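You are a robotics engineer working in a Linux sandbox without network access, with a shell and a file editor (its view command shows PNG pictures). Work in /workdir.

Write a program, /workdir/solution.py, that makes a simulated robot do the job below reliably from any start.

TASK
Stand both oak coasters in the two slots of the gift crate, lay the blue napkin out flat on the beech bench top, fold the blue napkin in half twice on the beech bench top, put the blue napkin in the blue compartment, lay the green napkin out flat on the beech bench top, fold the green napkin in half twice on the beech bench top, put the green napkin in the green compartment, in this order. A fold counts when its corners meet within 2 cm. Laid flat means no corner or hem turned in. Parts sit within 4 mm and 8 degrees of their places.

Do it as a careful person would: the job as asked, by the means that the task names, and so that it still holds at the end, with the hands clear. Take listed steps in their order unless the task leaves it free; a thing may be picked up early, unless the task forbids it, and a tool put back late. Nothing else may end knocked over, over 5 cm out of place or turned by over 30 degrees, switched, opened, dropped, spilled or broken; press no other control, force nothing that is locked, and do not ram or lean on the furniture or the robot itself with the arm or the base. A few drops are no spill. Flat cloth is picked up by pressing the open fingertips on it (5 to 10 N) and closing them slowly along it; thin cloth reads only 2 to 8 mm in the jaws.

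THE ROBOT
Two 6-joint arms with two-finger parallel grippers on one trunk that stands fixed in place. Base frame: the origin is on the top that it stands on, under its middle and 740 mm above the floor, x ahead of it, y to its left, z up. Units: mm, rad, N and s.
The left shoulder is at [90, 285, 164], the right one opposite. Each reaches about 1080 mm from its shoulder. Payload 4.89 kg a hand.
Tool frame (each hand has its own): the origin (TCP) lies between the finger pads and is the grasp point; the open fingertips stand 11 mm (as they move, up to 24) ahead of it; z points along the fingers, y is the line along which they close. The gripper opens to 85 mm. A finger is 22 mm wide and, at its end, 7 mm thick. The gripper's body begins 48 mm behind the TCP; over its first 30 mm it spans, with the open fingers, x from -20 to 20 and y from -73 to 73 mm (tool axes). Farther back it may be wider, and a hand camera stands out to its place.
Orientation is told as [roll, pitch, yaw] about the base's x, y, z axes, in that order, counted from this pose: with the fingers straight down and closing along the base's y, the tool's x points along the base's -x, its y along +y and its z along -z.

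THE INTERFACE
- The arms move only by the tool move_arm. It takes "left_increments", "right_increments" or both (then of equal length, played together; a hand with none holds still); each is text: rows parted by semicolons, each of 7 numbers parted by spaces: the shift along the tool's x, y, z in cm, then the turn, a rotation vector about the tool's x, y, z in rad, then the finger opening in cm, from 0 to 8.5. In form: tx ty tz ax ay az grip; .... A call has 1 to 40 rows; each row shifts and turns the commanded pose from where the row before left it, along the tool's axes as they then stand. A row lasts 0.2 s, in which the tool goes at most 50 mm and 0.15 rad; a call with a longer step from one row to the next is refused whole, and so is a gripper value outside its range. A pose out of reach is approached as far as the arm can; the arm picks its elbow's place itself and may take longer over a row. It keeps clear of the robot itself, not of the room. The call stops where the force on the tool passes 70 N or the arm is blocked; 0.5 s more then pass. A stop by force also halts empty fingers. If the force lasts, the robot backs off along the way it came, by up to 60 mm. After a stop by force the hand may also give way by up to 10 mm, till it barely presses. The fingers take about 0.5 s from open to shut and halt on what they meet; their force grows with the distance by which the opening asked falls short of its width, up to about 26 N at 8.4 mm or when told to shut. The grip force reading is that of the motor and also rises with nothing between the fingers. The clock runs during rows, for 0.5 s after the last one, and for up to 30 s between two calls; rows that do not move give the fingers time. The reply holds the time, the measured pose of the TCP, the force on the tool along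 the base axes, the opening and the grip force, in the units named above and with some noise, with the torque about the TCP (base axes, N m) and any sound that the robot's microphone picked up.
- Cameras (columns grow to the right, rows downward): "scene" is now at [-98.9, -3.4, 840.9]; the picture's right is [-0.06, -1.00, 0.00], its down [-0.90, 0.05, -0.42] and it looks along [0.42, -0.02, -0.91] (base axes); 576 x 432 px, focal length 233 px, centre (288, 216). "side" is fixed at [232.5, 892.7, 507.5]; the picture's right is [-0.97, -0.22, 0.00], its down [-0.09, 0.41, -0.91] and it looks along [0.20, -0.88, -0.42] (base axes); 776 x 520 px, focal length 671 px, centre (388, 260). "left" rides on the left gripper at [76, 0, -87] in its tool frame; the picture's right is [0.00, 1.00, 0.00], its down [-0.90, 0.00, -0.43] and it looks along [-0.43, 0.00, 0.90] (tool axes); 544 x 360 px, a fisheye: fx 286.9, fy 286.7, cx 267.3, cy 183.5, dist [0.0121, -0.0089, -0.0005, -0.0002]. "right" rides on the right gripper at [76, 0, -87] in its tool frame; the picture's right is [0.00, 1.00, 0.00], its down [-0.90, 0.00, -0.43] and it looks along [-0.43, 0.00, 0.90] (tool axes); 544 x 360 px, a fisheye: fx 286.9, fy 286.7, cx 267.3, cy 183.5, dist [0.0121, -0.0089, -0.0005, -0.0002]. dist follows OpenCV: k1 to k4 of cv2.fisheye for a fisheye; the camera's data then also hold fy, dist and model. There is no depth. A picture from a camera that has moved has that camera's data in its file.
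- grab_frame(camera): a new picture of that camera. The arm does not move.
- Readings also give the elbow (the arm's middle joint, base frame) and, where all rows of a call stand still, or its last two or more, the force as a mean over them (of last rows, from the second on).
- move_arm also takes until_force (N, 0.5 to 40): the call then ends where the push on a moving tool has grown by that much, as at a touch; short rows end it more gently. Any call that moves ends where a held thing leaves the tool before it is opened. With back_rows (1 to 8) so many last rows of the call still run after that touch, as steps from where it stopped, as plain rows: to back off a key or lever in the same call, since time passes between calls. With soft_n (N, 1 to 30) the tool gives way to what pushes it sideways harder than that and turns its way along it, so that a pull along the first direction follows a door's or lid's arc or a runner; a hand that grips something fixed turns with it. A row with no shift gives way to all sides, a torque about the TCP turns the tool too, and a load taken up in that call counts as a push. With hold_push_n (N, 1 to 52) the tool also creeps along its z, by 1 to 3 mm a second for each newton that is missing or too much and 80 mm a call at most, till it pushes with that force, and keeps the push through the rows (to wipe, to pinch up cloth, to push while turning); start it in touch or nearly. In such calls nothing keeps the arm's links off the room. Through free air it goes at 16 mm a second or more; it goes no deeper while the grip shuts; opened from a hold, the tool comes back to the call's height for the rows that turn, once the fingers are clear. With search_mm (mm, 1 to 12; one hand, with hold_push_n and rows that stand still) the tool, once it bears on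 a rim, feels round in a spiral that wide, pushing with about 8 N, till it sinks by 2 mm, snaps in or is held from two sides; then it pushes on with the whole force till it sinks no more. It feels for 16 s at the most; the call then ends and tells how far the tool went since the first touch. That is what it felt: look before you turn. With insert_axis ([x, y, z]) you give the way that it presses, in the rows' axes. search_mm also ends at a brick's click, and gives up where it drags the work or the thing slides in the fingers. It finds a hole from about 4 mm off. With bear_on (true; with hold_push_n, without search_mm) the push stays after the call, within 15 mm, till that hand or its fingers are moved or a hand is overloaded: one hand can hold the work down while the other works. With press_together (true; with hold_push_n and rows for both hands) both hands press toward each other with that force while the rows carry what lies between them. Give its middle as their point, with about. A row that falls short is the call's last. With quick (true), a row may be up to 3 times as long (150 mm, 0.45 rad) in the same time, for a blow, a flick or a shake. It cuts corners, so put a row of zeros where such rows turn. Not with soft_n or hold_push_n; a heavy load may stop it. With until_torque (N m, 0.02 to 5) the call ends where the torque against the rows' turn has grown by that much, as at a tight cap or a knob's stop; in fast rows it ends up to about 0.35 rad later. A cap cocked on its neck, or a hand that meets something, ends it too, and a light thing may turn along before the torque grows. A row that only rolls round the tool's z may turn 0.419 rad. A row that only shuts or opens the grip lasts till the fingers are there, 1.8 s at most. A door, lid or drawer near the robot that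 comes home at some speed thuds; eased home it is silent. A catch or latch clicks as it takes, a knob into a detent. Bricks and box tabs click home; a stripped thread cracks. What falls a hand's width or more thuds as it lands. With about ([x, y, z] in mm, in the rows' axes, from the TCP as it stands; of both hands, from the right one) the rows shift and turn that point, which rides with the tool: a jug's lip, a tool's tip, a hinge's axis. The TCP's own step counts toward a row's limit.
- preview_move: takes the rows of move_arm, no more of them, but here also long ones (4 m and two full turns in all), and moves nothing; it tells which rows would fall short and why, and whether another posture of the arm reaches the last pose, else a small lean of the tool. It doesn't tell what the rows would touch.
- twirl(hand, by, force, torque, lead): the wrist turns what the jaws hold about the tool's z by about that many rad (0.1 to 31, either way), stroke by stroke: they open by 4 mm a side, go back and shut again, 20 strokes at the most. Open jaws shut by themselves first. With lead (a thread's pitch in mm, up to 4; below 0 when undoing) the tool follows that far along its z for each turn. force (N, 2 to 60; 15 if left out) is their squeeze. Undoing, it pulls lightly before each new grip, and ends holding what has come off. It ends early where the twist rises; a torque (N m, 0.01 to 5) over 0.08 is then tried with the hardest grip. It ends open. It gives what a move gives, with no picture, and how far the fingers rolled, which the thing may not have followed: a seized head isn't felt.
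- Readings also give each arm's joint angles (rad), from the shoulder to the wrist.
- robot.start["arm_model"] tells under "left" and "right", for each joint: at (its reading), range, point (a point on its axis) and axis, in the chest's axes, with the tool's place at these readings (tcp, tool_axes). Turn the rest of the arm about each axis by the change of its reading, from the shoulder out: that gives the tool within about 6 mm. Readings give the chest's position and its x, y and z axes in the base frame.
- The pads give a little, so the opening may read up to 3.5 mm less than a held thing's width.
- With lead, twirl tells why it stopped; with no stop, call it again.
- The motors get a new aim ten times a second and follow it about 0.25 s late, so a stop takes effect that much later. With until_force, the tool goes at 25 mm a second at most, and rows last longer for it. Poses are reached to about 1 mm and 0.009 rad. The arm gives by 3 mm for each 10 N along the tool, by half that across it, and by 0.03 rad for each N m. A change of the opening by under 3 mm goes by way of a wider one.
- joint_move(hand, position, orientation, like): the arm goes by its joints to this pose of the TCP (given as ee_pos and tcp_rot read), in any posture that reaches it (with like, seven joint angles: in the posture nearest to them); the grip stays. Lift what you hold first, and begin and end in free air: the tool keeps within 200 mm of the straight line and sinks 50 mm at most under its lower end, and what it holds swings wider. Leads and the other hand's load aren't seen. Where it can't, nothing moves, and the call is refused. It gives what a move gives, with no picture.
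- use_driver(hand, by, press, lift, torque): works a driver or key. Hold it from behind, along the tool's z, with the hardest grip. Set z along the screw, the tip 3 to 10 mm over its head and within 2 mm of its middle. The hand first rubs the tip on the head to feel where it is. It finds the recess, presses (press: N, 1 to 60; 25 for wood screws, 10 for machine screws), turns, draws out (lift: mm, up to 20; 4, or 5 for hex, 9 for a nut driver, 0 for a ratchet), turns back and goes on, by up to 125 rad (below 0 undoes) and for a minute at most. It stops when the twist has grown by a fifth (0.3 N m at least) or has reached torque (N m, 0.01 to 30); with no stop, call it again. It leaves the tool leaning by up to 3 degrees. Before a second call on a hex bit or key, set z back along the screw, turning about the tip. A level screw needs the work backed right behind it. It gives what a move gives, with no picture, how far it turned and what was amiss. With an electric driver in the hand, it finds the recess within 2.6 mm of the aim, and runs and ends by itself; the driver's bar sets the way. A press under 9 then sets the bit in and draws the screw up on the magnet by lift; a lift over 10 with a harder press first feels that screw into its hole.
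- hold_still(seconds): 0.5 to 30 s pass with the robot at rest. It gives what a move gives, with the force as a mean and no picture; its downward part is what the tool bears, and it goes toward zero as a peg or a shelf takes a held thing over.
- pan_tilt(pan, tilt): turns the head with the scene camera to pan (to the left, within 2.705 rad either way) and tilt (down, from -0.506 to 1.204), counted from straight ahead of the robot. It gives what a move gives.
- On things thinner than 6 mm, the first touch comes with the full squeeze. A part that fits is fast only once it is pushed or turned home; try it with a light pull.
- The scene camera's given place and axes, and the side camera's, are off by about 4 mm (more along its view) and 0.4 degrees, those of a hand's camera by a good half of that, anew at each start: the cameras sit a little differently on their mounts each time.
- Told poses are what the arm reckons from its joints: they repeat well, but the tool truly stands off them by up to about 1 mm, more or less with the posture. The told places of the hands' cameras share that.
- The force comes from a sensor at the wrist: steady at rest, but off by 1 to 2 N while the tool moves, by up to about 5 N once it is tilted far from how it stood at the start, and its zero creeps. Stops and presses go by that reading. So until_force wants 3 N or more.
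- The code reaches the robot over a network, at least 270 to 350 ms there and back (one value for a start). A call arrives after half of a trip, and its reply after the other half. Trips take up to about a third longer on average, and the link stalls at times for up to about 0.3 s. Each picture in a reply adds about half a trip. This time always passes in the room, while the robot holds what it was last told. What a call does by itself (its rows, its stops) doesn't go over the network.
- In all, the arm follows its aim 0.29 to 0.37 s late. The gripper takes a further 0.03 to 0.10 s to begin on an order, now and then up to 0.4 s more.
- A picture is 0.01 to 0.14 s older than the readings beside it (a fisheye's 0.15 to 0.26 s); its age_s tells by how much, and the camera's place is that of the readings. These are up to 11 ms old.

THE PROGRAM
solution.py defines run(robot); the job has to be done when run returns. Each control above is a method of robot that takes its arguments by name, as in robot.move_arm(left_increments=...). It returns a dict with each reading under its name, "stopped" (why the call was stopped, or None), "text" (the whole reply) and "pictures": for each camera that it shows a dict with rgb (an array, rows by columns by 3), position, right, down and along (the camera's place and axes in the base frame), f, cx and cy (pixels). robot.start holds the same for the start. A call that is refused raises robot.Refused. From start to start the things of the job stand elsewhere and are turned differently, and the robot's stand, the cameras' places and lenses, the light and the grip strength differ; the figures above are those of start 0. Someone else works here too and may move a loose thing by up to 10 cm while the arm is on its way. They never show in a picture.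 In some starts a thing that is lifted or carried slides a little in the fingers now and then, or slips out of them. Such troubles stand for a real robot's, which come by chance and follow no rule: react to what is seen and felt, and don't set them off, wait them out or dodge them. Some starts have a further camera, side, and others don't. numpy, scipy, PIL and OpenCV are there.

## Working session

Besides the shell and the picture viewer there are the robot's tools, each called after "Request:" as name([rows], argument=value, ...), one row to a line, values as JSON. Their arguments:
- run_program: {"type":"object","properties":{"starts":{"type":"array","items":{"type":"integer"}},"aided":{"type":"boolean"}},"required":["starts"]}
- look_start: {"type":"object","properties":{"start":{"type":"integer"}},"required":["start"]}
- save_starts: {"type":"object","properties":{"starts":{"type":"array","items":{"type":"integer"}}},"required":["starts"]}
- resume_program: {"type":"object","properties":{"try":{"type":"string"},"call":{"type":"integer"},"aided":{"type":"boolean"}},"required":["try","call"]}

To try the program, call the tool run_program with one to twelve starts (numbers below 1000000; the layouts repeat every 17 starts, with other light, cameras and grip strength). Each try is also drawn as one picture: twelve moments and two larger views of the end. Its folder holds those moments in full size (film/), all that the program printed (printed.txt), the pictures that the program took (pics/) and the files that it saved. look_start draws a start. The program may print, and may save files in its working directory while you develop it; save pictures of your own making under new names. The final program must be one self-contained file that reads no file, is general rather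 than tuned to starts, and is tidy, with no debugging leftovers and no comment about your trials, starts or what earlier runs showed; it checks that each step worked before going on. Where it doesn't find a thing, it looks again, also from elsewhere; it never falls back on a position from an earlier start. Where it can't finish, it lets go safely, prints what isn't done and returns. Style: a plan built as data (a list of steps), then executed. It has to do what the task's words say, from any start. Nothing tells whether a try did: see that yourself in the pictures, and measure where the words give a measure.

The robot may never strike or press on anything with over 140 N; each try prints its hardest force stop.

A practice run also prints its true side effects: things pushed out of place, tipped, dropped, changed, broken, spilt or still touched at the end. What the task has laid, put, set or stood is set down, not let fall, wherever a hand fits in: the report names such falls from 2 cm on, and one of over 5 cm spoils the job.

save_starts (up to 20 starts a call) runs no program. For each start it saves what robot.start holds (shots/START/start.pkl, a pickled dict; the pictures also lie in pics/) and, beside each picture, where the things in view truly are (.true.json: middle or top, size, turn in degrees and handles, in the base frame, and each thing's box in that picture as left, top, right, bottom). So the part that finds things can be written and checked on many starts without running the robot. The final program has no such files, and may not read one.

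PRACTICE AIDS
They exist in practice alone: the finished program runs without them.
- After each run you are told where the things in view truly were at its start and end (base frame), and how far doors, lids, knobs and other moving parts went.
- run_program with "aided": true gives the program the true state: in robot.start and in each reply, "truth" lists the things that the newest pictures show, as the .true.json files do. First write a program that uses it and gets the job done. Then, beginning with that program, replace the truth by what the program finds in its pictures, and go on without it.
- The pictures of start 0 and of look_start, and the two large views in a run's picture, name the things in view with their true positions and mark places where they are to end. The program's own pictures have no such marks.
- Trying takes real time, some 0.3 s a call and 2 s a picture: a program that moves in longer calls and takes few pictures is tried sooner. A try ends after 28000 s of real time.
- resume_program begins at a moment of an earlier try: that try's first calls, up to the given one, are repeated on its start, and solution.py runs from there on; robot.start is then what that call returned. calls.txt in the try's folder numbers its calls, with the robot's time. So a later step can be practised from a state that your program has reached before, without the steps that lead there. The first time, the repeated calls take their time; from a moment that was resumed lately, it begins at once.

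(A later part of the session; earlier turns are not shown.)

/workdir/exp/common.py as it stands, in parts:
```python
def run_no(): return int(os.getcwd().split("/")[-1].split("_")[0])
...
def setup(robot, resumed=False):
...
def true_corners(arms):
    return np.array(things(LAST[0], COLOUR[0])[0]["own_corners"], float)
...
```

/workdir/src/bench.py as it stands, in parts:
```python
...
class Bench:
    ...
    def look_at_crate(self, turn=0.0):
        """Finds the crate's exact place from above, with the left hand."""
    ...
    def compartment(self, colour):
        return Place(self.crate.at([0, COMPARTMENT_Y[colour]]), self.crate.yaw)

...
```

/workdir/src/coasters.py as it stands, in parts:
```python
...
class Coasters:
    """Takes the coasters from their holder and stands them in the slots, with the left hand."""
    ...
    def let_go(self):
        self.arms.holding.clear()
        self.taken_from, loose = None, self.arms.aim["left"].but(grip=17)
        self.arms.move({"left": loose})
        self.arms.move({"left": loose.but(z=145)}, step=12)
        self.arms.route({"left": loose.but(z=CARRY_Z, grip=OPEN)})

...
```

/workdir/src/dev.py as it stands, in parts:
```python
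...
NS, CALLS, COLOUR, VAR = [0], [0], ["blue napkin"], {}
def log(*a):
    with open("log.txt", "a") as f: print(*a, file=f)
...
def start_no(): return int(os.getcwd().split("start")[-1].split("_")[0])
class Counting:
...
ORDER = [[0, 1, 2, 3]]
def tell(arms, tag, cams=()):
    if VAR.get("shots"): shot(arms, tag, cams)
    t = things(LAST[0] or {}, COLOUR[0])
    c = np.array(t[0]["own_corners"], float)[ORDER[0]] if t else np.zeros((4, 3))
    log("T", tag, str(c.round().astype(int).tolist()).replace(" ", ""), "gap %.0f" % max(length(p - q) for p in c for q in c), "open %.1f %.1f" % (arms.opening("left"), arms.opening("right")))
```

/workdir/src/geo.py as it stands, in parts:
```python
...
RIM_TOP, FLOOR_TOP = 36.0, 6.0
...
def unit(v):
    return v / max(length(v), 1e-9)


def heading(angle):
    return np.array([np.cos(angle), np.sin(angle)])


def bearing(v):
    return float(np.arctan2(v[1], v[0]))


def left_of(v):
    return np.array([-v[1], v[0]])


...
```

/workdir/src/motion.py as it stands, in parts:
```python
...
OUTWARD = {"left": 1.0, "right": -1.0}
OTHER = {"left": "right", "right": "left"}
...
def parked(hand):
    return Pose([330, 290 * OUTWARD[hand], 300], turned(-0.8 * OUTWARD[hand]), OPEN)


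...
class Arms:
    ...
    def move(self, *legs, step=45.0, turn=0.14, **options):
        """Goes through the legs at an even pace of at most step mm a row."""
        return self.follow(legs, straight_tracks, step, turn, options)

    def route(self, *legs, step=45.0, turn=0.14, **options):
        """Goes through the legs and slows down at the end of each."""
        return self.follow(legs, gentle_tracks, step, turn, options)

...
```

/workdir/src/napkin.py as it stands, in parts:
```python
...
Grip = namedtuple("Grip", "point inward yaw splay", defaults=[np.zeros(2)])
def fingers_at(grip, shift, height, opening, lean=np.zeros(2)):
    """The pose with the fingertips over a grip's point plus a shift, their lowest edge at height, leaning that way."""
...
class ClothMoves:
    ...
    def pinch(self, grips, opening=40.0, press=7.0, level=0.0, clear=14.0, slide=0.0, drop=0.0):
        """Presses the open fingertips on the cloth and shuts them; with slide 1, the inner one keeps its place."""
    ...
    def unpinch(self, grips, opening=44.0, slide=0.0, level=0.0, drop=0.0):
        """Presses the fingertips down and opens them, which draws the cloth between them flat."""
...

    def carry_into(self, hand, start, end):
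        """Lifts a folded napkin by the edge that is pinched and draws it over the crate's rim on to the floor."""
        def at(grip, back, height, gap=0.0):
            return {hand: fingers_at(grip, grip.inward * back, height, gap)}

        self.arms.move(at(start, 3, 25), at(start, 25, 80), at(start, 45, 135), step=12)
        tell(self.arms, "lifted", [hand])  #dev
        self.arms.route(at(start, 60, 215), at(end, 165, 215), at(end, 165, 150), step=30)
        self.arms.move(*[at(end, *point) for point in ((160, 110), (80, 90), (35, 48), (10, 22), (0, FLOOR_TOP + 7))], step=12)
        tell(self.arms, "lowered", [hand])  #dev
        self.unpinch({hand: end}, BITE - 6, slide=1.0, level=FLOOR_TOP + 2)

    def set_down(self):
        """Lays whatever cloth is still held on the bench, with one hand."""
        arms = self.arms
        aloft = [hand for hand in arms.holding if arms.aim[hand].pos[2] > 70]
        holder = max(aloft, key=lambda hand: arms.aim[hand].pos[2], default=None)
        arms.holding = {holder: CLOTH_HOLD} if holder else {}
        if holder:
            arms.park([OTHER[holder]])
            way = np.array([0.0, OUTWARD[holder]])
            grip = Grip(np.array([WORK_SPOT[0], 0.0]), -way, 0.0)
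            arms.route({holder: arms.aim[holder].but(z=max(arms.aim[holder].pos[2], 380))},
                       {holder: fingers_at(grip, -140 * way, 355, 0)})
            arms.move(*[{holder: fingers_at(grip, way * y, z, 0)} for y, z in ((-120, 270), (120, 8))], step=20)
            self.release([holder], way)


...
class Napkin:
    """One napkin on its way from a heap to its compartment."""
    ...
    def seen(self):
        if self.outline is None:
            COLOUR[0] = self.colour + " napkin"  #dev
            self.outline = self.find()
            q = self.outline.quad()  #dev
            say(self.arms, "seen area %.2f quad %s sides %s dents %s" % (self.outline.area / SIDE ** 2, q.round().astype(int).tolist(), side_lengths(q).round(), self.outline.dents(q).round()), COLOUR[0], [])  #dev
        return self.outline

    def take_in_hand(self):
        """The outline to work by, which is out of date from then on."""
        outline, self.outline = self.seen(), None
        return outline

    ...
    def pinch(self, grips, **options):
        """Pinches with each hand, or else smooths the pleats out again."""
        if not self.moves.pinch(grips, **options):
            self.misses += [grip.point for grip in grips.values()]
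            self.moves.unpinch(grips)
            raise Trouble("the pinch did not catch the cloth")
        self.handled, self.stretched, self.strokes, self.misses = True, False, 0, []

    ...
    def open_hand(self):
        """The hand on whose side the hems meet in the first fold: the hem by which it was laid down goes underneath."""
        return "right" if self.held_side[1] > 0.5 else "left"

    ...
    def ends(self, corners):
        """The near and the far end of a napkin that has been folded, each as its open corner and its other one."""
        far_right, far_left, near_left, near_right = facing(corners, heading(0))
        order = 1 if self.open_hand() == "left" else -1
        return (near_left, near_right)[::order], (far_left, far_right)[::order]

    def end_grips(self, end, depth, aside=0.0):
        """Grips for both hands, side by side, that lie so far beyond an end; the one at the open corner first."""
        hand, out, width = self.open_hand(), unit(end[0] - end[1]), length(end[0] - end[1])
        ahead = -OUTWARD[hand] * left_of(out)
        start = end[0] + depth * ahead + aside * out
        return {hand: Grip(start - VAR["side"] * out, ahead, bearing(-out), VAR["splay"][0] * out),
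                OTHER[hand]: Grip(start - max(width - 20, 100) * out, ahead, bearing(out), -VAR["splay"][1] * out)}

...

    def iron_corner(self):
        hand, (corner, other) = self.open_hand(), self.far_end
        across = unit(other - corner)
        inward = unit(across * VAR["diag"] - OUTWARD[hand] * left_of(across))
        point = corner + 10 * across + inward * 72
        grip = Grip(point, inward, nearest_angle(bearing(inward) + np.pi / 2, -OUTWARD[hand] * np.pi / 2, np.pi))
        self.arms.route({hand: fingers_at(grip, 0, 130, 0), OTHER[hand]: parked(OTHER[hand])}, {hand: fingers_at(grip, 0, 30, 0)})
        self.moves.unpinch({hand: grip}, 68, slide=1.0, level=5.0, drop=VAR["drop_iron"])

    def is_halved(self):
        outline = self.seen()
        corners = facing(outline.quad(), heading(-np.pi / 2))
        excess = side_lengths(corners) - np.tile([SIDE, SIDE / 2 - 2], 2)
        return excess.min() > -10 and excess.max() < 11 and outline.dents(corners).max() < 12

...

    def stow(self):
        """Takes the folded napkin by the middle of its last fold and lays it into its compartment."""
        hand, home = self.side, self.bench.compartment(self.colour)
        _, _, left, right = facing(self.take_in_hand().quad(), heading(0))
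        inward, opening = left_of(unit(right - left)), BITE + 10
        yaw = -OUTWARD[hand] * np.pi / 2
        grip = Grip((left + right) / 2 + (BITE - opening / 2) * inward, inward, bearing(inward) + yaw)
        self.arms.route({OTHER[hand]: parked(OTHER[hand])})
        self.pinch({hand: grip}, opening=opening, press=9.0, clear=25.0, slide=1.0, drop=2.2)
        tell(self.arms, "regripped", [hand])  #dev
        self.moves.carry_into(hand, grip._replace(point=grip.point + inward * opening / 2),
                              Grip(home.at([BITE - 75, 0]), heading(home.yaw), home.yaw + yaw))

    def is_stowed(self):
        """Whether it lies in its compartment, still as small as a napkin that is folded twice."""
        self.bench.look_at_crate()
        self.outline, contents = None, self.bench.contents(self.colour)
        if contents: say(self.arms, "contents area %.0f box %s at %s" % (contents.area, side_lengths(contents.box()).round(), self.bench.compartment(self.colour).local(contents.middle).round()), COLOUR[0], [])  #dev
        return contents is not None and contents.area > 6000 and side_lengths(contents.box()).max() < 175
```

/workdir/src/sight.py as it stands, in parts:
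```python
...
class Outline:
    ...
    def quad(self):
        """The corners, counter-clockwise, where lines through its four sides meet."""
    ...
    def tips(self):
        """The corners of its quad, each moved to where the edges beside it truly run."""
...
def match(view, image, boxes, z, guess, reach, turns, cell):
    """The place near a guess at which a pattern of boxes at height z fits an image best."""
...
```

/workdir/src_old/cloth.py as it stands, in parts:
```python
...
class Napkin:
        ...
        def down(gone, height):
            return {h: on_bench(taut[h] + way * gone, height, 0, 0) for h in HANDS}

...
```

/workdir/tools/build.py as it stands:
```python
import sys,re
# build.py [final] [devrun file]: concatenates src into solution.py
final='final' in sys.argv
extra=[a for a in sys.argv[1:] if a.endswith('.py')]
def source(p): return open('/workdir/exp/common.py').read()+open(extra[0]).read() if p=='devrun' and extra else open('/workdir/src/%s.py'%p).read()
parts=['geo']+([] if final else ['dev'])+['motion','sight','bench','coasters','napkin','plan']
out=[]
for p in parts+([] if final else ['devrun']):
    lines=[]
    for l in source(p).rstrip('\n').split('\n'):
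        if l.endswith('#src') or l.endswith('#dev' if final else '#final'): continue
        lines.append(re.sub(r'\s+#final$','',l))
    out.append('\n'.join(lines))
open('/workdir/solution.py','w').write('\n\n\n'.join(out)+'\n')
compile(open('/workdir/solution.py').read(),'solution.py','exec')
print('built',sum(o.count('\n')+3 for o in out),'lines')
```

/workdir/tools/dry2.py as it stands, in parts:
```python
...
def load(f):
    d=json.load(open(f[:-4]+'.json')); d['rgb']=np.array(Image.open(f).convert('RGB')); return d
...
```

```bash
cd /workdir && cp src/napkin.py src_old/napkin_047.py && python3 - <<'E'
import re
p='src/napkin.py'; s=open(p).read()
a=s.index("    def carry_into("); b=s.index("    def set_down(")
s=s[:a]+'''    def carry_into(self, hand, start, end, tail):
        """Lifts a folded napkin by the edge that is pinched and draws it over the crate's rim on to the floor."""
        def at(grip, back, height):
            return {hand: fingers_at(grip, (grip.inward + tail * left_of(grip.inward)) * back, height, 0)}

        self.arms.move(at(start, 3, 25), at(start, 25, 80), at(start, 45, 150), step=12)
        tell(self.arms, "lifted", [hand])  #dev
        self.arms.route(at(start, 60, 240), at(end, 165, 240), at(end, 165, 170), step=30)
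        tell(self.arms, "hanging", [hand])  #dev
        self.arms.move(*[at(end, *point) for point in ((160, 120), (80, 92), (35, 48), (10, 22), (0, FLOOR_TOP + 7))], step=12)
        tell(self.arms, "lowered", [hand])  #dev
        self.unpinch({hand: end}, VAR["bite"] - 6, slide=1.0, level=FLOOR_TOP + 2)

'''+s[b:]
a=s.index("    def iron_corner("); b=s.index("    def is_halved(")
s=s[:a]+'''    def bend_back(self):
        """Pinches the packet's open end and draws it flat again, which turns standing corners down."""
        far, opening = self.ends(self.take_in_hand().tips())[1], VAR["open3"]
        grips = {hand: grip._replace(inward=-grip.inward) for hand, grip in self.end_grips(far, -VAR["flap3"] - opening / 2).items()}
        self.moves.pinch(grips, opening=opening, press=VAR["press3"], level=3.0, clear=25.0, slide=1.0)
        tell(self.arms, "bent", [self.open_hand()])  #dev
        shut = {hand: grip._replace(point=grip.point + grip.inward * opening / 2) for hand, grip in grips.items()}
        self.moves.unpinch(shut, opening + 8, slide=1.0, level=3.0, drop=VAR["drop3"])

'''+s[b:]
a=s.index("    def stow("); b=s.index("    def is_stowed(")
s=s[:a]+'''    def stow(self):
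        """Takes the folded napkin by its last fold and lays it into its compartment."""
        hand, home, side = self.side, self.bench.compartment(self.colour), OUTWARD[self.open_hand()]
        open_corner, closed_corner = self.ends(self.take_in_hand().quad())[0]
        out, bite, inset = unit(open_corner - closed_corner), VAR["bite"], VAR["inset"]
        inward, opening, yaw = -side * left_of(out), bite + 10, -OUTWARD[hand] * np.pi / 2
        grip = Grip(closed_corner + inset * out + (bite - opening / 2) * inward, inward, bearing(inward) + yaw)
        self.arms.route({OTHER[hand]: parked(OTHER[hand])})
        self.pinch({hand: grip}, opening=opening, press=VAR["press4"], clear=25.0, slide=1.0, drop=VAR["drop4"])
        tell(self.arms, "regripped", [hand])  #dev
        self.moves.carry_into(hand, grip._replace(point=grip.point + inward * opening / 2),
                              Grip(home.at([bite - 75, side * (inset - 62)]), heading(home.yaw), home.yaw + yaw), side * VAR["tail"])

'''+s[b:]
open(p,'w').write(s)
E
cat > exp/e48.py <<'E'
BASE = dict(shots=True, side=20, splay=(0.12, 0.22), open2=48.0, flap=13.5, drop2=0.0, press2=8.0, lean2=0.3, land=12.0, beyond=0.0, aside=3.0,
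            sweep=100.0, drop_iron=4.0, open3=48.0, flap3=13.5, press3=6.0, drop3=2.0, bite=43.0, inset=25.0, press4=9.0, drop4=2.6, tail=0.0,
            acts=["fold_again", "iron", "bend_back", "stow"])
def run(robot):
    robot = Counting(robot); VAR.update(BASE)
    V = json.load(open("/workdir/exp/var.json")); VAR.update(V); VAR.update(V["runs"][str(run_no())]); log("VAR", VAR["colour"], V["runs"][str(run_no())])
    arms, bench, moves, nap, act = setup(robot, True)
    try:
        src = open("/workdir/runs/%s_start%d/log.txt" % (VAR["from"], start_no())).read(); g = VAR["colour"] == "green"
        e = [float(x) for x in re.search(r"camera error \[(.*?)\]", src)[1].split()]
        bench.camera_error = np.array([-e[0], e[1], 0.0])
        nap = Napkin(moves, VAR["colour"]); nap.handled = True; COLOUR[0] = VAR["colour"] + " napkin"
        nap.held_side = np.array([0.0, 1.0 if re.findall(r"open hand (\S+)", src)[g] == "right" else -1.0])
        nap.seen()
        was = np.array(eval(re.findall(r"T %s (\S+)" % VAR["tag"], src)[g]), float); c = true_corners(arms)
        ORDER[0] = list(min(__import__("itertools").permutations(range(4)), key=lambda p: np.abs(c[list(p)] - was).sum()))
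        tell(arms, VAR["tag"])
        for name in VAR["acts"]:
            log("ACT", name, "napkin t", arms.reply["t"], "call", CALLS[0])
            try: getattr(nap, name)()
            except Trouble as e: log("TROUBLE", e); let_go(arms, Coasters(bench), moves); break
            nap.outline = None
            bench.look_at_crate() if name == "stow" else nap.seen()
            tell(arms, name.replace("_", ""))
    except Exception: log("CRASH", traceback.format_exc()[-900:]); print("crash")
E
cat > exp/var.json <<'E'
{"from":"047","colour":"blue","tag":"halved","runs":{"48":{},"49":{"inset":35,"tail":0.4,"open2":40,"flap":5,"sweep":88,"open3":40,"flap3":5},"50":{"inset":62,"bite":60,"drop4":3.0}}}
E
python3 tools/build.py exp/e48.py; cat tools/cases.py | head -40
```

```text
built 1556 lines
S.tell=lambda *a,**k:None
for colour,s in (("blue",1),("green",-1)):
    nap=S.Napkin(moves,colour); nap.held_side=np.array([0,-s*1.0])
    def do(name,o,f):
        look(); t=F.r['t']; nap.outline=o; print('--',colour,name); f(); print('   %.0f s'%(F.r['t']-t))
    do('f1',rect([228,-65*s],[250,250],0.03),nap.fold_once)
    for yaw in (0.08,-0.08):
        do('f2',rect([228,20*s],[250,123],yaw),nap.fold_again)
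        do('iron',None,nap.iron)
        do('corner',None,nap.iron_corner); 
    do('stow',rect([290,20*s],[120,125],0.05),nap.stow)
```

```bash
cd /workdir && cat tools/dry3.py | head -40; sed -i "s/do('corner',None,nap.iron_corner); /do('bend',rect([295,20*s],[122,123],yaw),nap.bend_back)/" tools/cases.py
```

```text
import sys,os,re
# dry3.py [crate y]: runs each napkin action on a fake robot with made-up outlines; tells rows that are out of reach
src=open('/workdir/tools/dry2.py').read()
cy=float(sys.argv[1]) if len(sys.argv)>1 else 25.0
sys.argv=['x','8','018_start8']
exec(src[:src.index("F=Fake()")])
F=Fake(); S.shot=lambda *a,**k:None
S.variant(int(os.environ.get("K",0)))
exec(os.environ.get('V',''))
arms=S.Arms(F); bench=S.Bench(arms); moves=S.ClothMoves(bench); bench.crate=S.Place([475,cy],0)
def rect(mid,size,yaw=0):
    c=S.Place(mid,yaw).at(np.array([[1,1],[-1,1],[-1,-1],[1,-1]])*np.array(size)/2)
    return S.Outline(np.vstack([np.linspace(a,b,100)[:-1] for a,b in S.sides(c)]))
look=lambda: arms.route({"left":S.Pose([272,0,300],S.turned(0,0.15),85),"right":S.parked("right")})
exec(open(os.environ.get('CASES','/workdir/tools/cases.py')).read())
```

```bash
cd /workdir && sed -i 's/^S.variant(int(os.environ.get("K",0)))/S.variant(int(os.environ.get("K",0))) if hasattr(S,"variant") else S.VAR.update(S.BASE)/' tools/dry3.py && timeout 500 python3 tools/dry3.py -125 2>&1 | cut -c1-160 | tail -30
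```

```text
-- blue f2
   19 s
-- blue iron
   14 s
-- blue bend
   19 s
-- blue f2
   19 s
-- blue iron
   14 s
-- blue bend
   20 s
-- blue stow
   36 s
-- green f1
   26 s
-- green f2
   19 s
-- green iron
   14 s
-- green bend
   20 s
-- green f2
   20 s
-- green iron
   14 s
-- green bend
   20 s
-- green stow
   36 s
```

Request:
resume_program(try="047_start103", call=85, aided=true)

```text
start 103: the program ran to its end; ended at 346 s after 52 calls; force stops 0; side effects: none; picture: runs/048_start103/film.png
truly, at the start (base frame, mm): oak coaster middle [512.0, 430.0, 53.0], turned -33.0 degrees; oak coaster middle [543.0, 477.0, 53.0], turned -33.0 degrees; blue napkin middle [455.0, -278.0, 21.0], its own corners [[453.0, -302.0, 1.0], [529.0, -297.0, 2.0], [520.0, -264.0, 9.0], [360.0, -245.0, 1.0]], 23% lying open; beech bench top top [325.0, -25.0, 0.0], turned -90.0 degrees; blue compartment top [475.0, -133.0, 6.0], turned 0.0 degrees; green napkin middle [489.0, 257.0, 15.0], its own corners [[489.0, 247.0, 1.0], [571.0, 254.0, 7.0], [597.0, 280.0, 1.0], [371.0, 316.0, 2.0]], 35% lying open; green compartment top [475.0, 83.0, 6.0], turned 0.0 degrees; light switch rocker middle [735.0, 300.0, 403.0], turned to 7.0 degrees (shut -7.0, open 7.0); plywood gift crate middle [475.0, -25.0, 18.0], turned 0.0 degrees; coaster holder middle [528.0, 453.0, 12.0], turned -33.0 degrees; yellow t-shirt middle [270.0, 400.0, 33.0], its own corners (two of the hem, then the upper outer ends) [[306.0, 487.0, 2.0], [178.0, 386.0, 2.0], [253.0, 363.0, 1.0], [357.0, 439.0, 1.0]], the middle of its top edge [317.0, 330.0, 10.0], 21% lying open
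truly, at the end (base frame, mm): oak coaster middle [512.0, 430.0, 53.0], turned -33.0 degrees; oak coaster middle [543.0, 477.0, 53.0], turned -33.0 degrees; blue napkin middle [478.0, -128.0, 11.0], its own corners [[543.0, -179.0, 13.0], [540.0, -180.0, 13.0], [548.0, -176.0, 7.0], [545.0, -177.0, 12.0]], 24% lying open; beech bench top top [325.0, -25.0, 0.0], turned -90.0 degrees; blue compartment top [475.0, -133.0, 6.0], turned 0.0 degrees; green napkin middle [489.0, 257.0, 15.0], its own corners [[489.0, 247.0, 1.0], [571.0, 254.0, 7.0], [597.0, 280.0, 1.0], [371.0, 316.0, 2.0]], 35% lying open; green compartment top [475.0, 83.0, 6.0], turned 0.0 degrees; plywood gift crate middle [475.0, -25.0, 18.0], turned 0.0 degrees; red t-shirt middle [270.0, -451.0, 34.0], its own corners (two of the hem, then the upper outer ends) [[357.0, -486.0, 2.0], [258.0, -359.0, 2.0], [233.0, -434.0, 1.0], [309.0, -537.0, 1.0]], the middle of its top edge [200.0, -497.0, 10.0], 21% lying open; folded teal t-shirt middle [522.0, -516.0, 30.0], turned -89.0 degrees; folded teal t-shirt middle [525.0, -514.0, 10.0], turned -91.0 degrees
truly, parts that move: light switch rocker turns from -7 (shut) to 7 (open) degrees: 7 at the start, 7 to 7 on the way, 7 at the end
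```

```bash
cd /workdir; grep -v "^crate\|^spot" runs/048_start103/log.txt | sed 's/TRUE.*//' | cut -c1-200; ls runs/048_start103/snaps/*.png; cat tools/crop.py tools/cornerview.py
```

```text
VAR blue {}
seen area 0.49 quad [[95, -69], [346, -79], [348, 44], [101, 55]] sides [252. 122. 247. 124.] dents [4. 4. 2. 4.] t 225.3  
T halved [[91,-66,1],[94,-65,2],[348,-75,1],[347,-75,11]] gap 257 open 83.6 83.2
ACT fold_again napkin t 225.3 call 2
near (array([ 94. , -67.6]), array([100. ,  55.9])) far (array([345.5, -76.1]), array([347.8,  45.7]))
pinched t 237.4 R [155, -54, 26] o4.0 f[0, 2, 7] L [160, 37, 27] o2.7 f[-1, 0, 10] 
T gripped [[119,-63,1],[140,-66,2],[344,-77,1],[342,-76,10]] gap 225 open 2.7 4.0
T raised [[175,-63,27],[191,-69,45],[346,-77,1],[344,-77,10]] gap 174 open 2.7 4.0
T landed [[247,-70,9],[270,-75,6],[346,-77,1],[344,-76,10]] gap 100 open 2.7 4.0
seen area 0.23 quad [[225, -74], [343, -77], [350, 46], [232, 52]] sides [119. 123. 118. 126.] dents [3. 2. 2. 3.] t 255.1  
T foldagain [[248,-70,8],[263,-77,7],[346,-77,1],[344,-77,11]] gap 98 open 85.3 85.3
ACT iron napkin t 255.1 call 16
unpinched t 266.5 R [288, -56, 16] o85.3 f[0, -1, 4] L [289, 29, 16] o85.3 f[-2, 3, 4] 
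seen area 0.24 quad [[222, -74], [343, -78], [347, 45], [228, 51]] sides [122. 123. 120. 125.] dents [5. 5. 2. 3.] t 275.8  
T iron [[259,-38,8],[342,-79,4],[343,-77,1],[342,-79,4]] gap 93 open 85.3 84.8
ACT bend_back napkin t 275.8 call 25
pinched t 287.3 R [281, -58, 28] o7.6 f[2, 1, 7] L [285, 33, 28] o4.4 f[1, -1, 8] 
T bent [[255,-42,4],[297,-77,3],[303,-77,2],[296,-79,2]] gap 59 open 4.4 7.6
unpinched t 294.1 R [306, -59, 24] o56.7 f[0, 0, 3] L [310, 31, 24] o56.5 f[-2, 2, 2] 
seen area 0.21 quad [[218, -74], [324, -74], [330, 44], [221, 52]] sides [106. 119. 109. 126.] dents [3. 2. 3. 3.] t 301.0  
T bendback [[256,-39,4],[324,-75,5],[324,-78,1],[322,-78,5]] gap 78 open 83.6 84.8
ACT stow napkin t 301.0 call 35
pinched t 315.0 R [260, 26, 25] o8.4 f[-3, 0, 8] 
T regripped [[262,-37,15],[328,-78,5],[328,-81,1],[326,-81,6]] gap 81 open 83.6 8.4
T lifted [[342,-56,64],[341,-57,60],[322,-52,45],[335,-53,53]] gap 28 open 83.6 6.3
T hanging [[644,-175,84],[644,-175,80],[623,-170,65],[638,-172,73]] gap 29 open 83.6 6.3
T lowered [[540,-179,13],[543,-178,13],[548,-176,7],[546,-176,13]] gap 10 open 83.6 4.8
unpinched t 339.2 R [427, -96, 31] o38.0 f[2, 0, 3] 
T stow [[540,-180,13],[543,-179,13],[548,-176,7],[545,-177,12]] gap 11 open 83.6 85.3
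runs/048_start103/snaps/001_lookat_left.png
runs/048_start103/snaps/002_gripped_right.png
runs/048_start103/snaps/003_raised_right.png
runs/048_start103/snaps/004_landed_right.png
runs/048_start103/snaps/005_lookat_left.png
runs/048_start103/snaps/006_lookat_left.png
runs/048_start103/snaps/007_lookat_left.png
runs/048_start103/snaps/008_lookat_left.png
runs/048_start103/snaps/009_bent_right.png
runs/048_start103/snaps/010_lookat_left.png
runs/048_start103/snaps/011_regripped_right.png
runs/048_start103/snaps/012_lifted_right.png
runs/048_start103/snaps/013_hanging_right.png
runs/048_start103/snaps/014_lowered_right.png
runs/048_start103/snaps/015_lookatcrate_left.png
import sys,glob,os
from PIL import Image, ImageDraw
# crop.py cols scale x0,y0,x1,y1 run_start:pattern ...
cols,sc=int(sys.argv[1]),float(sys.argv[2]); box=[int(a) for a in sys.argv[3].split(',')]
ims=[]
for a in sys.argv[4:]:
    r,p=a.split(':'); n,s=r.split('_')
    for f in sorted(glob.glob('/workdir/runs/%s_start%s/snaps/*%s*.png'%(n,s,p))):
        i=Image.open(f).convert('RGB').crop(box); i=i.resize((int(i.width*sc),int(i.height*sc)),Image.LANCZOS)
        ImageDraw.Draw(i).text((3,3),f.split('/')[3].split('start')[1]+' '+os.path.basename(f)[:-4],fill=(255,0,255)); ims.append(i)
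w,h=ims[0].size
W=Image.new('RGB',(w*cols,h*((len(ims)+cols-1)//cols)))
for k,i in enumerate(ims): W.paste(i,((k%cols)*w,(k//cols)*h))
W.save('/workdir/view/a.png')
import sys,glob,json,re,numpy as np,cv2
from PIL import Image
sys.path.insert(0,'/workdir/src')
import sight
from sight import *
sight.NEAR[:]=(8,30)
rows=[]
for g in sys.argv[1:]:
    d=glob.glob('/workdir/runs/'+g.replace('_','_start'))[0]
    log=open(d+'/log.txt').read(); m=re.search(r"camera error \[(.*?)\]",log)
    e=np.array([float(x) for x in m[1].split()]); last=None
    for f in sorted(glob.glob(d+'/snaps/*_lookat_left.png')):
        j=json.load(open(f[:-3]+'json')); t=[t for t in j.get('truth') or [] if t['name']==j['colour']]
        if not t or t[0]['lies_open']<0.95: continue
        c=np.array(t[0]['own_corners'],float)
        if c[:,2].max()>9: continue
        if last is None or last[1]['colour']==j['colour']: last=(f,j,c)
    f,j,c=last
    j['rgb']=np.array(Image.open(f).convert('RGB')); v=View(j); v.pos-=np.r_[e,0]; col=j['colour'].split()[0]
    o=max(patches(v,colour_mask(v,col,2),col,3.0),key=lambda o:o.depth(c[:,:2].mean(0))); q=o.tips()
    c=c[sorted(range(4),key=lambda k:(c[k,0]>c[:,0].mean(),c[k,1]>c[:,1].mean()))]
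    tiles=[]
    for p in c:
        res=0.25; m=np.arange(-30,30,res); pts=p[:2]-grid(m,m)
        im=cv2.remap(v.rgb,v.pixels(pts,3.0).astype(np.float32),None,cv2.INTER_CUBIC)
        px=lambda a:tuple(int(x) for x in np.round(((p[:2]-a+30)/res)[::-1]))
        for a in o.points: cv2.circle(im,px(a),1,(255,255,0),-1)
        cv2.drawMarker(im,px(v.on_level(v.project(p),3.0)),(255,0,0),cv2.MARKER_CROSS,14,1)
        cv2.drawMarker(im,px(q[np.linalg.norm(q-p[:2],axis=1).argmin()]),(0,0,0),cv2.MARKER_TILTED_CROSS,10,1)
        cv2.putText(im,'%s %s'%(g,p.round().astype(int).tolist()),(2,12),0,0.4,(0,0,0)); tiles.append(im)
    rows.append(np.hstack(tiles))
Image.fromarray(np.vstack(rows)).save('view/a.png')
```

```bash
cd /workdir && python3 tools/crop.py 4 0.8 30,0,514,360 048_103:00[2-9] 048_103:01[0-5]
```

```text
(no output)
```

View /workdir/view/a.png

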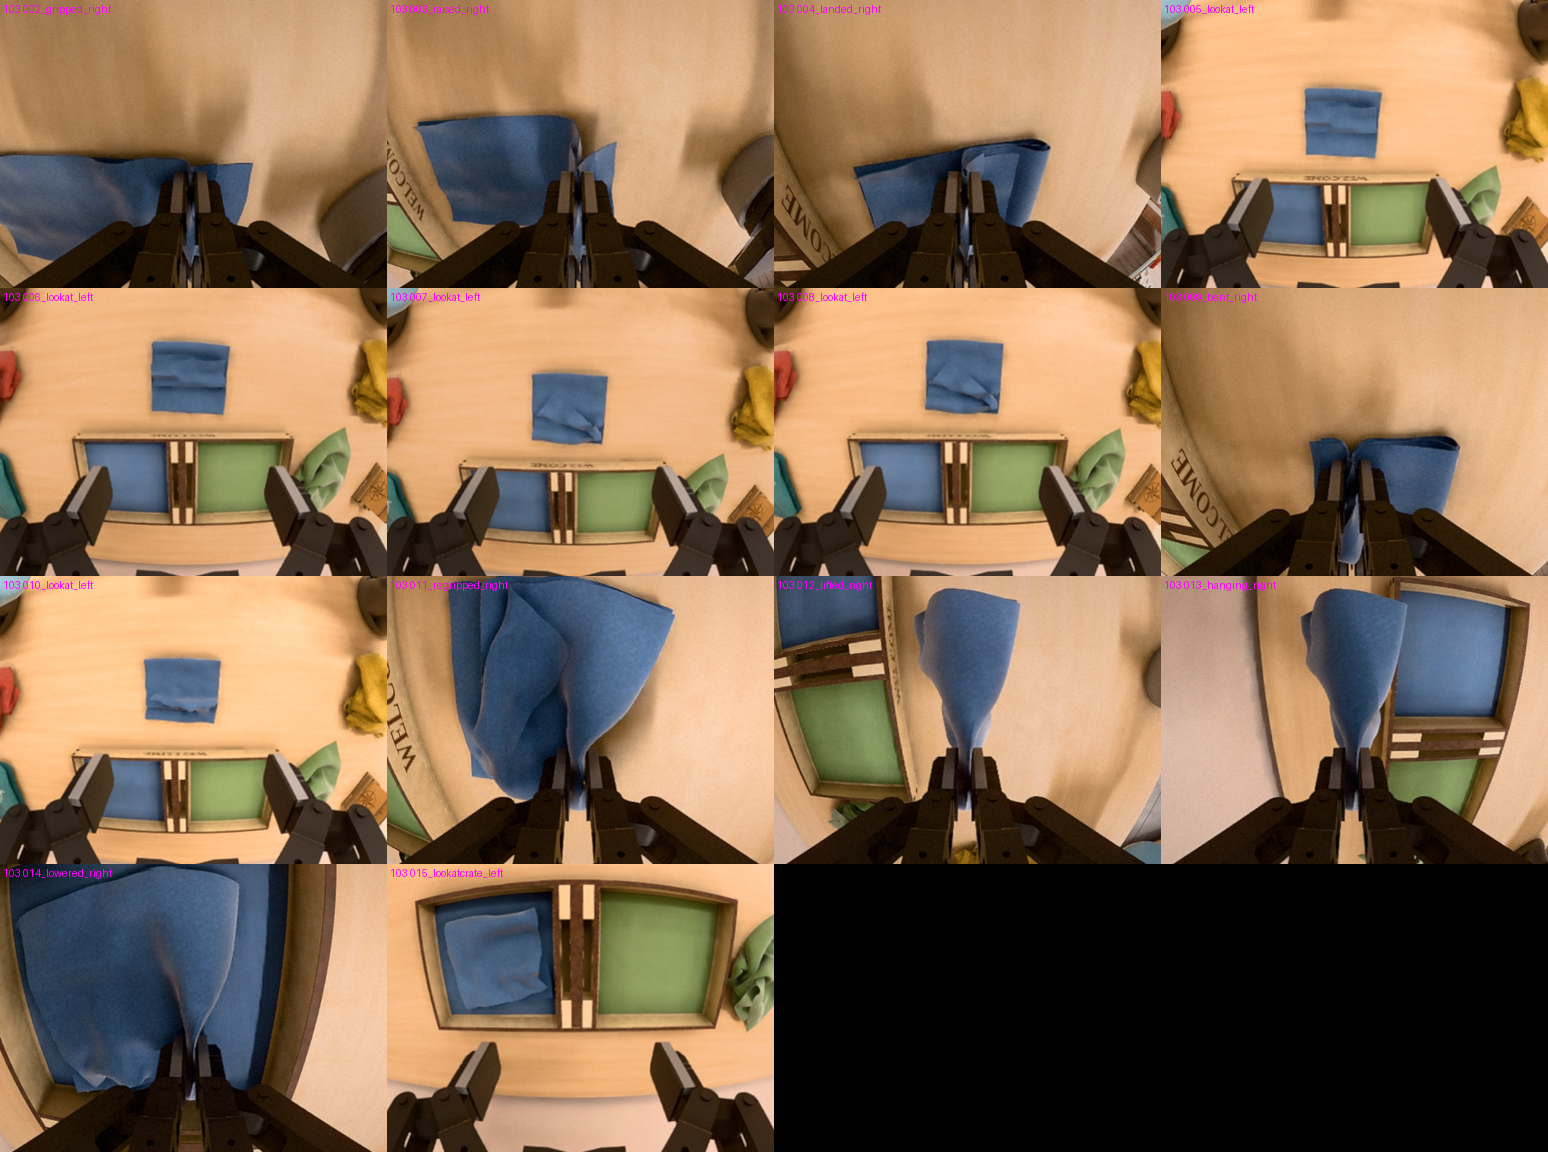

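```bash
cd /workdir && cat tools/after.py; cat tools/flat.py; python3 tools/flat.py 047 | cut -c1-260
```

```text
import sys,glob,json,os,re,numpy as np,cv2
from PIL import Image, ImageDraw
sys.path.insert(0,'/workdir/src')
from geo import *
# after.py 'runglob' 'ACT text regex' before|after res cols size [colour]: top views of the napkin before/after each such act
runs=sorted(sum([glob.glob('/workdir/runs/'+g) for g in sys.argv[1].split(',')],[])); pat=sys.argv[2]; when=sys.argv[3].split(','); res=float(sys.argv[4]); cols=int(sys.argv[5]); size=float(sys.argv[6]); colour=sys.argv[7] if len(sys.argv)>7 else ''
tiles=[]
for d in runs:
    acts=[(l[4:].split(' napkin t')[0],int(l.split()[-1])) for l in open(d+'/log.txt') if l.startswith('ACT')]+[('end',10**6)]
    fs=[(json.load(open(f[:-3]+'json')),f) for f in sorted(glob.glob(d+'/snaps/*_lookat_*.png'))]
    for (name,c0),(_,c1) in zip(acts,acts[1:]):
        if not re.fullmatch(pat,name): continue
        for w in when:
            sel=[x for x in fs if (x[0]['call']<=c0 if w=='before' else c0<x[0]['call']<=c1)]
            if not sel: continue
            j,f=sel[-1] if w=='before' else [x for x in sel if x[0]['colour']==sel[0][0]['colour']][-1]
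            if colour not in j['colour']: continue
            n=int(size/res); j['rgb']=np.array(Image.open(f).convert('RGB')); v=View(j)
            t=[t for t in j.get('truth') or [] if t['name']==j['colour']]
            c=np.array(t[0]['own_corners'],float) if t else None
            mid=np.array(t[0]['centre'][:2]) if t else np.array([230,0])
            m=(np.arange(n)-n/2)*res
            im=cv2.remap(v.rgb,v.pixels(grid(mid[0]-m,mid[1]-m),3.0).astype(np.float32),None,cv2.INTER_CUBIC).astype(np.float32)
            g=np.median(im[n//2-n//8:n//2+n//8,n//2-n//8:n//2+n//8].reshape(-1,3),0).max()
            im=np.clip(170+(im-g)*float(os.environ.get('GAIN',2.0))*150/g,0,255).astype(np.uint8)
            i=Image.fromarray(im); dr=ImageDraw.Draw(i)
            if t:
                for q in c:
                    u,w2=n/2+(mid[1]-q[1])/res,n/2+(mid[0]-q[0])/res
                    dr.ellipse([u-2,w2-2,u+2,w2+2],fill=(255,0,0) if q[2]<5 else (0,0,0))
            dr.text((2,2),'%s #%s %s'%(d.split('_start')[-1],os.path.basename(f)[:3],'%.2f top%d'%(t[0]['lies_open'],t[0]['top_z']) if t else ''),fill=(0,0,0))
            tiles.append(i)
w=tiles[0].width
W=Image.new('RGB',(w*cols,w*((len(tiles)+cols-1)//cols)))
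for k,i in enumerate(tiles): W.paste(i,((k%cols)*w,(k//cols)*w))
W.save('/workdir/view/a.png'); print(W.size)
import sys,re,glob,numpy as np
# flat.py run: the rounds of laying out, a line a napkin
for d in sorted(glob.glob('/workdir/runs/%s_*'%sys.argv[1]),key=lambda d:int(d.split('start')[1])):
    line='';on=False
    for l in open(d+'/log.txt'):
        if l.startswith('VAR'):
            if line: print(line)
            line=d.split('start')[1]+l[4]; on=True
        if l.startswith('T flat'): on=False
        if not on: continue
        if l.startswith('seen'):
            m=re.search(r'dents \[(.*?)\].*TRUE (.*)',l); t=eval(m[2])
            if t: line+=' o%d d%d z%d'%(t[0][1]*100,max(float(x) for x in m[1].split()),max(c[2] for c in t[0][0]))
        elif l.startswith('tip'): line+=' SHAKE'
        elif l.startswith('hems [('): line+=' HEM'
        elif l.startswith(('SMOOTH','STROKE','DONE')): line+=' '+l[:6].strip()
        elif l.startswith('TROUBLE'): line+=' !'+l[8:28].strip()
    print(line)
96b o23 d20 z9 SHAKE o68 d26 z17 HEM o95 d12 z1 SMOOTH o97 d11 z2 STROKE o97 d8 z2 HEM o93 d6 z3 SMOOTH o100 d6 z2 DONE n
96g o28 d31 z4 SHAKE o57 d12 z15 HEM !the pinch did not ca o60 d11 z16 SHAKE o59 d11 z13 HEM o89 d18 z14
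97b o23 d21 z9 SHAKE o49 d11 z1 HEM o96 d5 z18 SMOOTH o96 d4 z6 DONE n
97g o20 d25 z40 SHAKE o64 d33 z20 HEM o95 d27 z28 SMOOTH o96 d29 z28 STROKE o97 d2 z13 DONE n
98b o23 d20 z9 SHAKE o56 d11 z11 HEM o93 d9 z10 SMOOTH o97 d8 z3 DONE n
98g o24 d32 z29 SHAKE o72 d66 z8 HEM o79 d21 z13 HEM o91 d20 z14 SMOOTH o94 d22 z11 STROKE o95 d8 z15 STROKE o90 d9 z15 HEM o92 d8 z9
99b o23 d40 z9 SHAKE o90 d8 z9 HEM o94 d8 z2 SMOOTH o96 d7 z2 HEM o90 d6 z3 SMOOTH o96 d4 z3 HEM o92 d8 z4
100b o23 d20 z9 SHAKE o51 d28 z2 HEM o92 d5 z4 SMOOTH o95 d10 z4 STROKE o97 d4 z4 DONE n
100g o20 d27 z51 SHAKE o64 d4 z3 HEM o96 d4 z10 SMOOTH o100 d4 z9 DONE n
101b o23 d21 z9 SHAKE o46 d33 z4 HEM o89 d33 z28 SMOOTH o94 d33 z27 STROKE o96 d6 z1 DONE n
101g o25 d13 z63 SHAKE o66 d124 z13 HEM o92 d18 z19 SMOOTH o95 d12 z10 HEM o91 d15 z9 SMOOTH o94 d13 z9
102b o23 d20 z9 SHAKE o70 d32 z3 HEM o95 d11 z27 SMOOTH o97 d11 z26 STROKE o97 d5 z3 DONE n
102g o19 d24 z42 SHAKE o60 d17 z10 HEM o93 d10 z1 SMOOTH o95 d8 z2 DONE n
103b o23 d20 z9 SHAKE o56 d18 z14 HEM o94 d7 z13 SMOOTH o98 d3 z9 DONE n
103g o35 d28 z7 SHAKE o78 d38 z14 HEM o93 d27 z18 SMOOTH o95 d31 z18 STROKE o96 d4 z13 DONE n
104b o23 d21 z9 SHAKE o54 d7 z3 HEM o95 d3 z3 SMOOTH o96 d4 z2 DONE n
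104g o19 d23 z22 SHAKE o65 d33 z4 HEM o95 d6 z1 SMOOTH o98 d5 z1 DONE n
105b o23 d19 z9 SHAKE o71 d43 z8 HEM o92 d13 z29 SMOOTH o95 d14 z25 HEM o90 d11 z4 SMOOTH o97 d15 z3
105g o21 d28 z12 SHAKE o35 d29 z14 SHAKE o65 d4 z14 HEM o90 d15 z14 SMOOTH o94 d21 z11 STROKE o96 d5 z12 DONE n
106b o23 d22 z9 SHAKE o64 d11 z38 HEM o84 d11 z1 HEM o90 d5 z18 SMOOTH o96 d5 z7 DONE n
106g o31 d11 z48 SHAKE o64 d12 z20 HEM o92 d26 z19 SMOOTH o95 d26 z19 STROKE o95 d11 z15 STROKE o98 d7 z16 DONE n
107b o23 d20 z9 SHAKE o67 d5 z15 HEM o95 d7 z3 SMOOTH o98 d4 z4 DONE n
107g o28 d22 z23 SHAKE o35 d13 z27 SHAKE o46 d4 z1 HEM o56 d47 z1 SHAKE o73 d8 z10
```

```bash
cd /workdir && GAIN=2.2 python3 tools/after.py '047_start98,047_start100,047_start102,047_start104,047_start106,047_start99' 'fold' before,after 1.2 6 300
```

```text
(1500, 1000)
```

View /workdir/view/a.png

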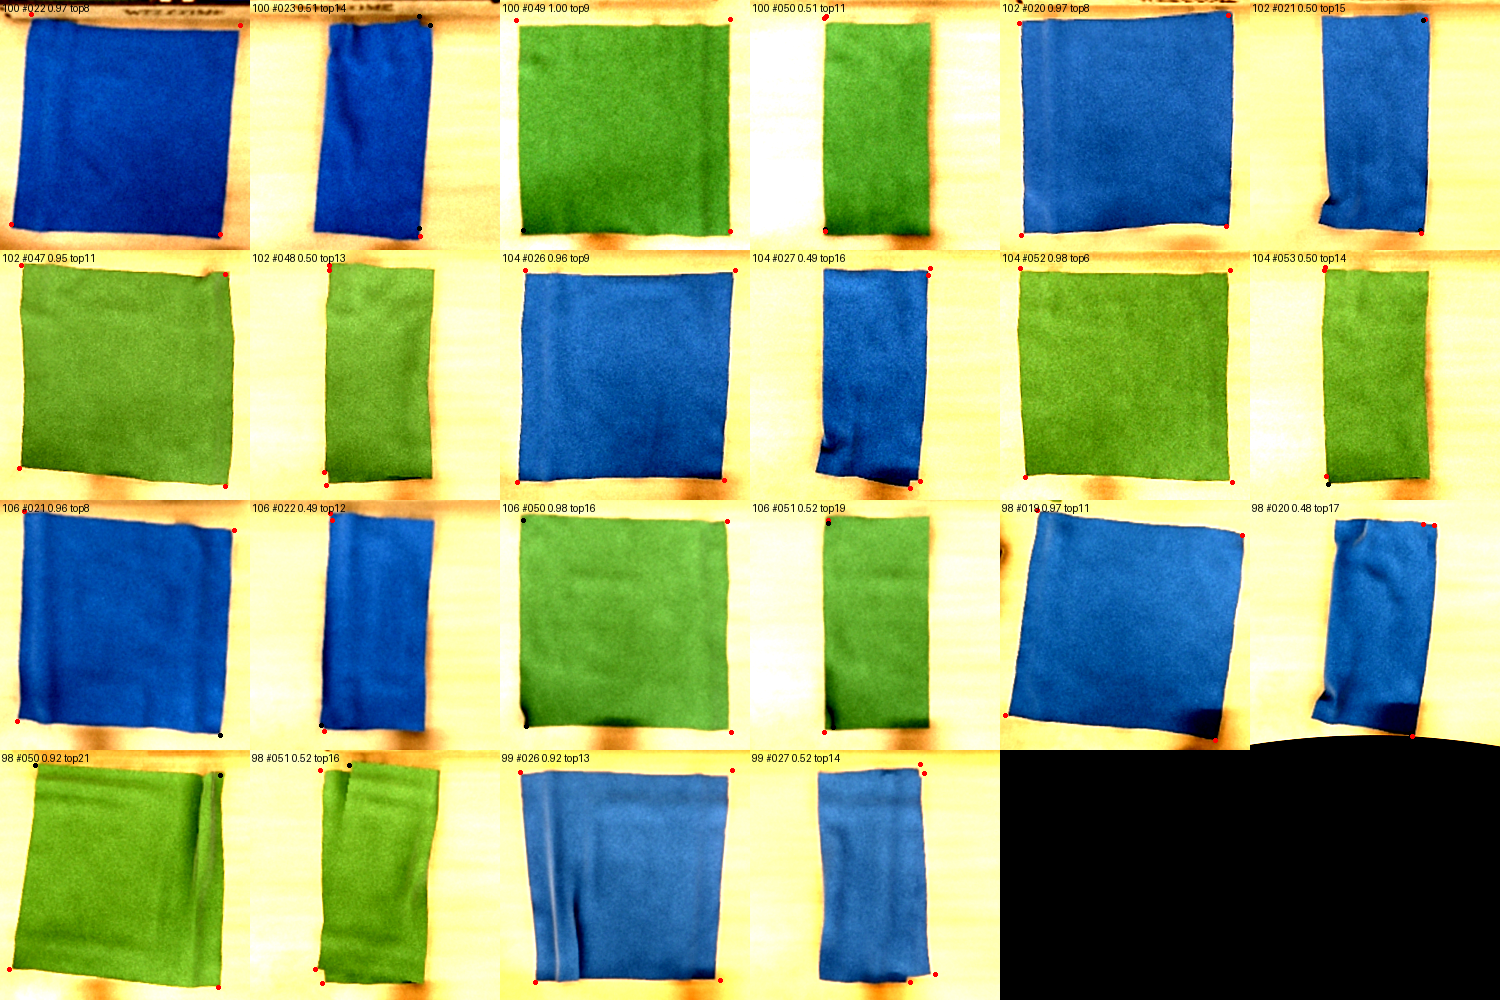

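```bash
cd /workdir && cat > tools/shear.py <<'E'
import sys,re,glob,numpy as np
# shear.py run: shape of the flat napkin against the offsets of fold 1
for d in sorted(glob.glob('/workdir/runs/%s_*'%sys.argv[1]),key=lambda d:int(d.split('start')[1])):
    naps=[]
    for l in open(d+'/log.txt'):
        if l.startswith('VAR'): naps.append(dict(name=d.split('start')[1]+l[4]))
        m=re.match(r'T ([a-z ]+) (\[\[.*\]\]) gap (\d+) open (\S+) (\S+)',l)
        if m: naps[-1][m[1]]=np.array(eval(m[2]),float)
        if l.startswith('open hand'): naps[-1]['s']=1 if 'left' in l else -1
        if l.startswith('pinched') and 'flat' in naps[-1] and 'halved' not in naps[-1]:
            naps[-1]['o1']=re.findall(r' o(\S+)',l); naps[-1]['p']=np.array([eval(x) for x in re.findall(r'[LR] (\[.*?\])',l)],float)
            t=eval(l.split('TRUE ')[1]); naps[-1]['pc']=np.array(t[0][0],float)
        if l.startswith('down') and 'flat' in naps[-1] and 'halved' not in naps[-1]: naps[-1]['down']=np.array(eval(l.split('TRUE ')[1])[0][0],float)
    for n in naps:
        if 'halved' not in n: continue
        c=n['flat'][:,:2]; h=n['halved'][:,:2]; s=n['s']
        u=(c[2]+c[3]-c[0]-c[1]); u/=np.linalg.norm(u); w=np.array([-u[1],u[0]])*s
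        k=(h[2]+h[3]-h[0]-h[1]); k/=np.linalg.norm(k); kw=np.array([-k[1],k[0]])*s
        mids=[(c[0]+c[1])/2,(c[2]+c[3])/2]
        off=[(n['p'][i,:2]-mids[i])@w for i in range(2)]
        print('%s s%+d yaw %4.1f | flat: along N %4.0f F %4.0f widths %d %d lens %d %d| pinch off %4.1f %4.1f o %s| halved along N %4.0f F %4.0f across N %4.0f F %4.0f'%(n['name'].rjust(4),s,np.degrees(np.arctan2(u[1],u[0])),(c[1]-c[0])@u,(c[3]-c[2])@u,np.linalg.norm(c[1]-c[0]),np.linalg.norm(c[3]-c[2]),np.linalg.norm(c[2]-c[0]),np.linalg.norm(c[3]-c[1]),*off,'/'.join(n['o1']),(h[1]-h[0])@k,(h[3]-h[2])@k,(h[1]-h[0])@kw,(h[3]-h[2])@kw))
E
python3 tools/shear.py 047
```

```text
 96b s+1 yaw -0.3 | flat: along N   -1 F   -1 widths 253 254 lens 251 251| pinch off -1.4  0.9 o 2.0/1.7| halved along N    3 F   -1 across N    5 F   -0
 96g s-1 yaw  1.5 | flat: along N  -33 F  -30 widths 205 231 lens 231 235| pinch off -3.5  6.7 o 2.0/1.7| halved along N  -43 F  -37 across N  -27 F  -11
 97b s-1 yaw -4.8 | flat: along N   10 F    9 widths 249 253 lens 250 250| pinch off  0.4 -0.4 o 1.5/2.0| halved along N    7 F    2 across N    5 F   -1
 97g s+1 yaw  0.4 | flat: along N    7 F    7 widths 245 253 lens 255 255| pinch off  0.3 -0.3 o 2.0/2.0| halved along N    6 F   -1 across N   -1 F    1
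 98b s-1 yaw -8.2 | flat: along N    6 F    4 widths 252 247 lens 249 248| pinch off  2.2  0.9 o 4.3/2.0| halved along N    4 F   -0 across N   -2 F  -13
 98g s+1 yaw -3.9 | flat: along N    5 F   -3 widths 251 223 lens 254 245| pinch off -0.8 -0.9 o 2.0/9.9| halved along N   16 F   10 across N   10 F  -33
 99b s-1 yaw  0.5 | flat: along N    1 F   -0 widths 221 255 lens 252 251| pinch off -0.3 -0.7 o 2.0/2.0| halved along N  -10 F  -11 across N  -31 F    4
100b s-1 yaw -5.5 | flat: along N   12 F   10 widths 250 250 lens 253 251| pinch off  0.1 -2.8 o 1.5/2.0| halved along N   10 F   10 across N   -1 F  -14
100g s+1 yaw  1.0 | flat: along N    6 F    4 widths 249 256 lens 255 252| pinch off  1.1 -0.5 o 1.5/1.5| halved along N    3 F   -2 across N   -1 F    3
101b s-1 yaw -6.7 | flat: along N    4 F    8 widths 243 254 lens 253 257| pinch off  0.7  2.3 o 1.5/1.5| halved along N    4 F    4 across N    2 F   -2
101g s+1 yaw -0.6 | flat: along N   10 F   -9 widths 241 232 lens 251 231| pinch off -0.2  6.8 o 1.5/1.9| halved along N   11 F   -8 across N   -1 F  -17
102b s-1 yaw  0.1 | flat: along N   10 F    9 widths 246 251 lens 254 253| pinch off  0.0  1.5 o 1.9/1.9| halved along N    3 F   -1 across N   -1 F   -2
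102g s+1 yaw -0.2 | flat: along N   21 F   10 widths 248 244 lens 255 244| pinch off -1.9 -1.1 o 1.6/1.9| halved along N   15 F    7 across N    3 F    0
103b s-1 yaw -2.6 | flat: along N    6 F    1 widths 250 253 lens 256 251| pinch off  2.9  2.7 o 2.1/2.1| halved along N    3 F   -1 across N   -1 F    0
103g s+1 yaw  1.8 | flat: along N    6 F    4 widths 243 249 lens 253 251| pinch off -0.3  1.2 o 3.6/4.8| halved along N    3 F   -6 across N    1 F   -5
104b s-1 yaw -2.6 | flat: along N   14 F   12 widths 248 253 lens 254 252| pinch off -1.2 -2.3 o 3.1/2.1| halved along N    9 F    8 across N   10 F    1
104g s+1 yaw  1.1 | flat: along N   11 F    7 widths 248 252 lens 255 251| pinch off  1.5  0.5 o 4.4/1.6| halved along N    9 F    4 across N    2 F   -2
105b s+1 yaw  7.9 | flat: along N   23 F   18 widths 226 251 lens 247 242| pinch off  9.1  0.7 o 2.3/2.3| halved along N   15 F    5 across N  -20 F  -11
105g s-1 yaw -0.9 | flat: along N   11 F    9 widths 241 251 lens 250 248| pinch off -0.8  2.8 o 2.0/2.0| halved along N    1 F  -12 across N  -18 F   -6
106b s+1 yaw -2.8 | flat: along N    4 F   11 widths 244 253 lens 245 252| pinch off -1.9 -1.1 o 2.0/2.0| halved along N    8 F    9 across N    3 F    2
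106g s+1 yaw  1.0 | flat: along N   11 F    6 widths 246 245 lens 253 248| pinch off  3.6  2.9 o 2.0/2.0| halved along N    6 F   -3 across N  -11 F    0
107b s-1 yaw -1.9 | flat: along N    7 F   -5 widths 253 254 lens 257 245| pinch off -0.2 -0.2 o 2.1/1.7| halved along N    3 F   -5 across N    1 F    0
```

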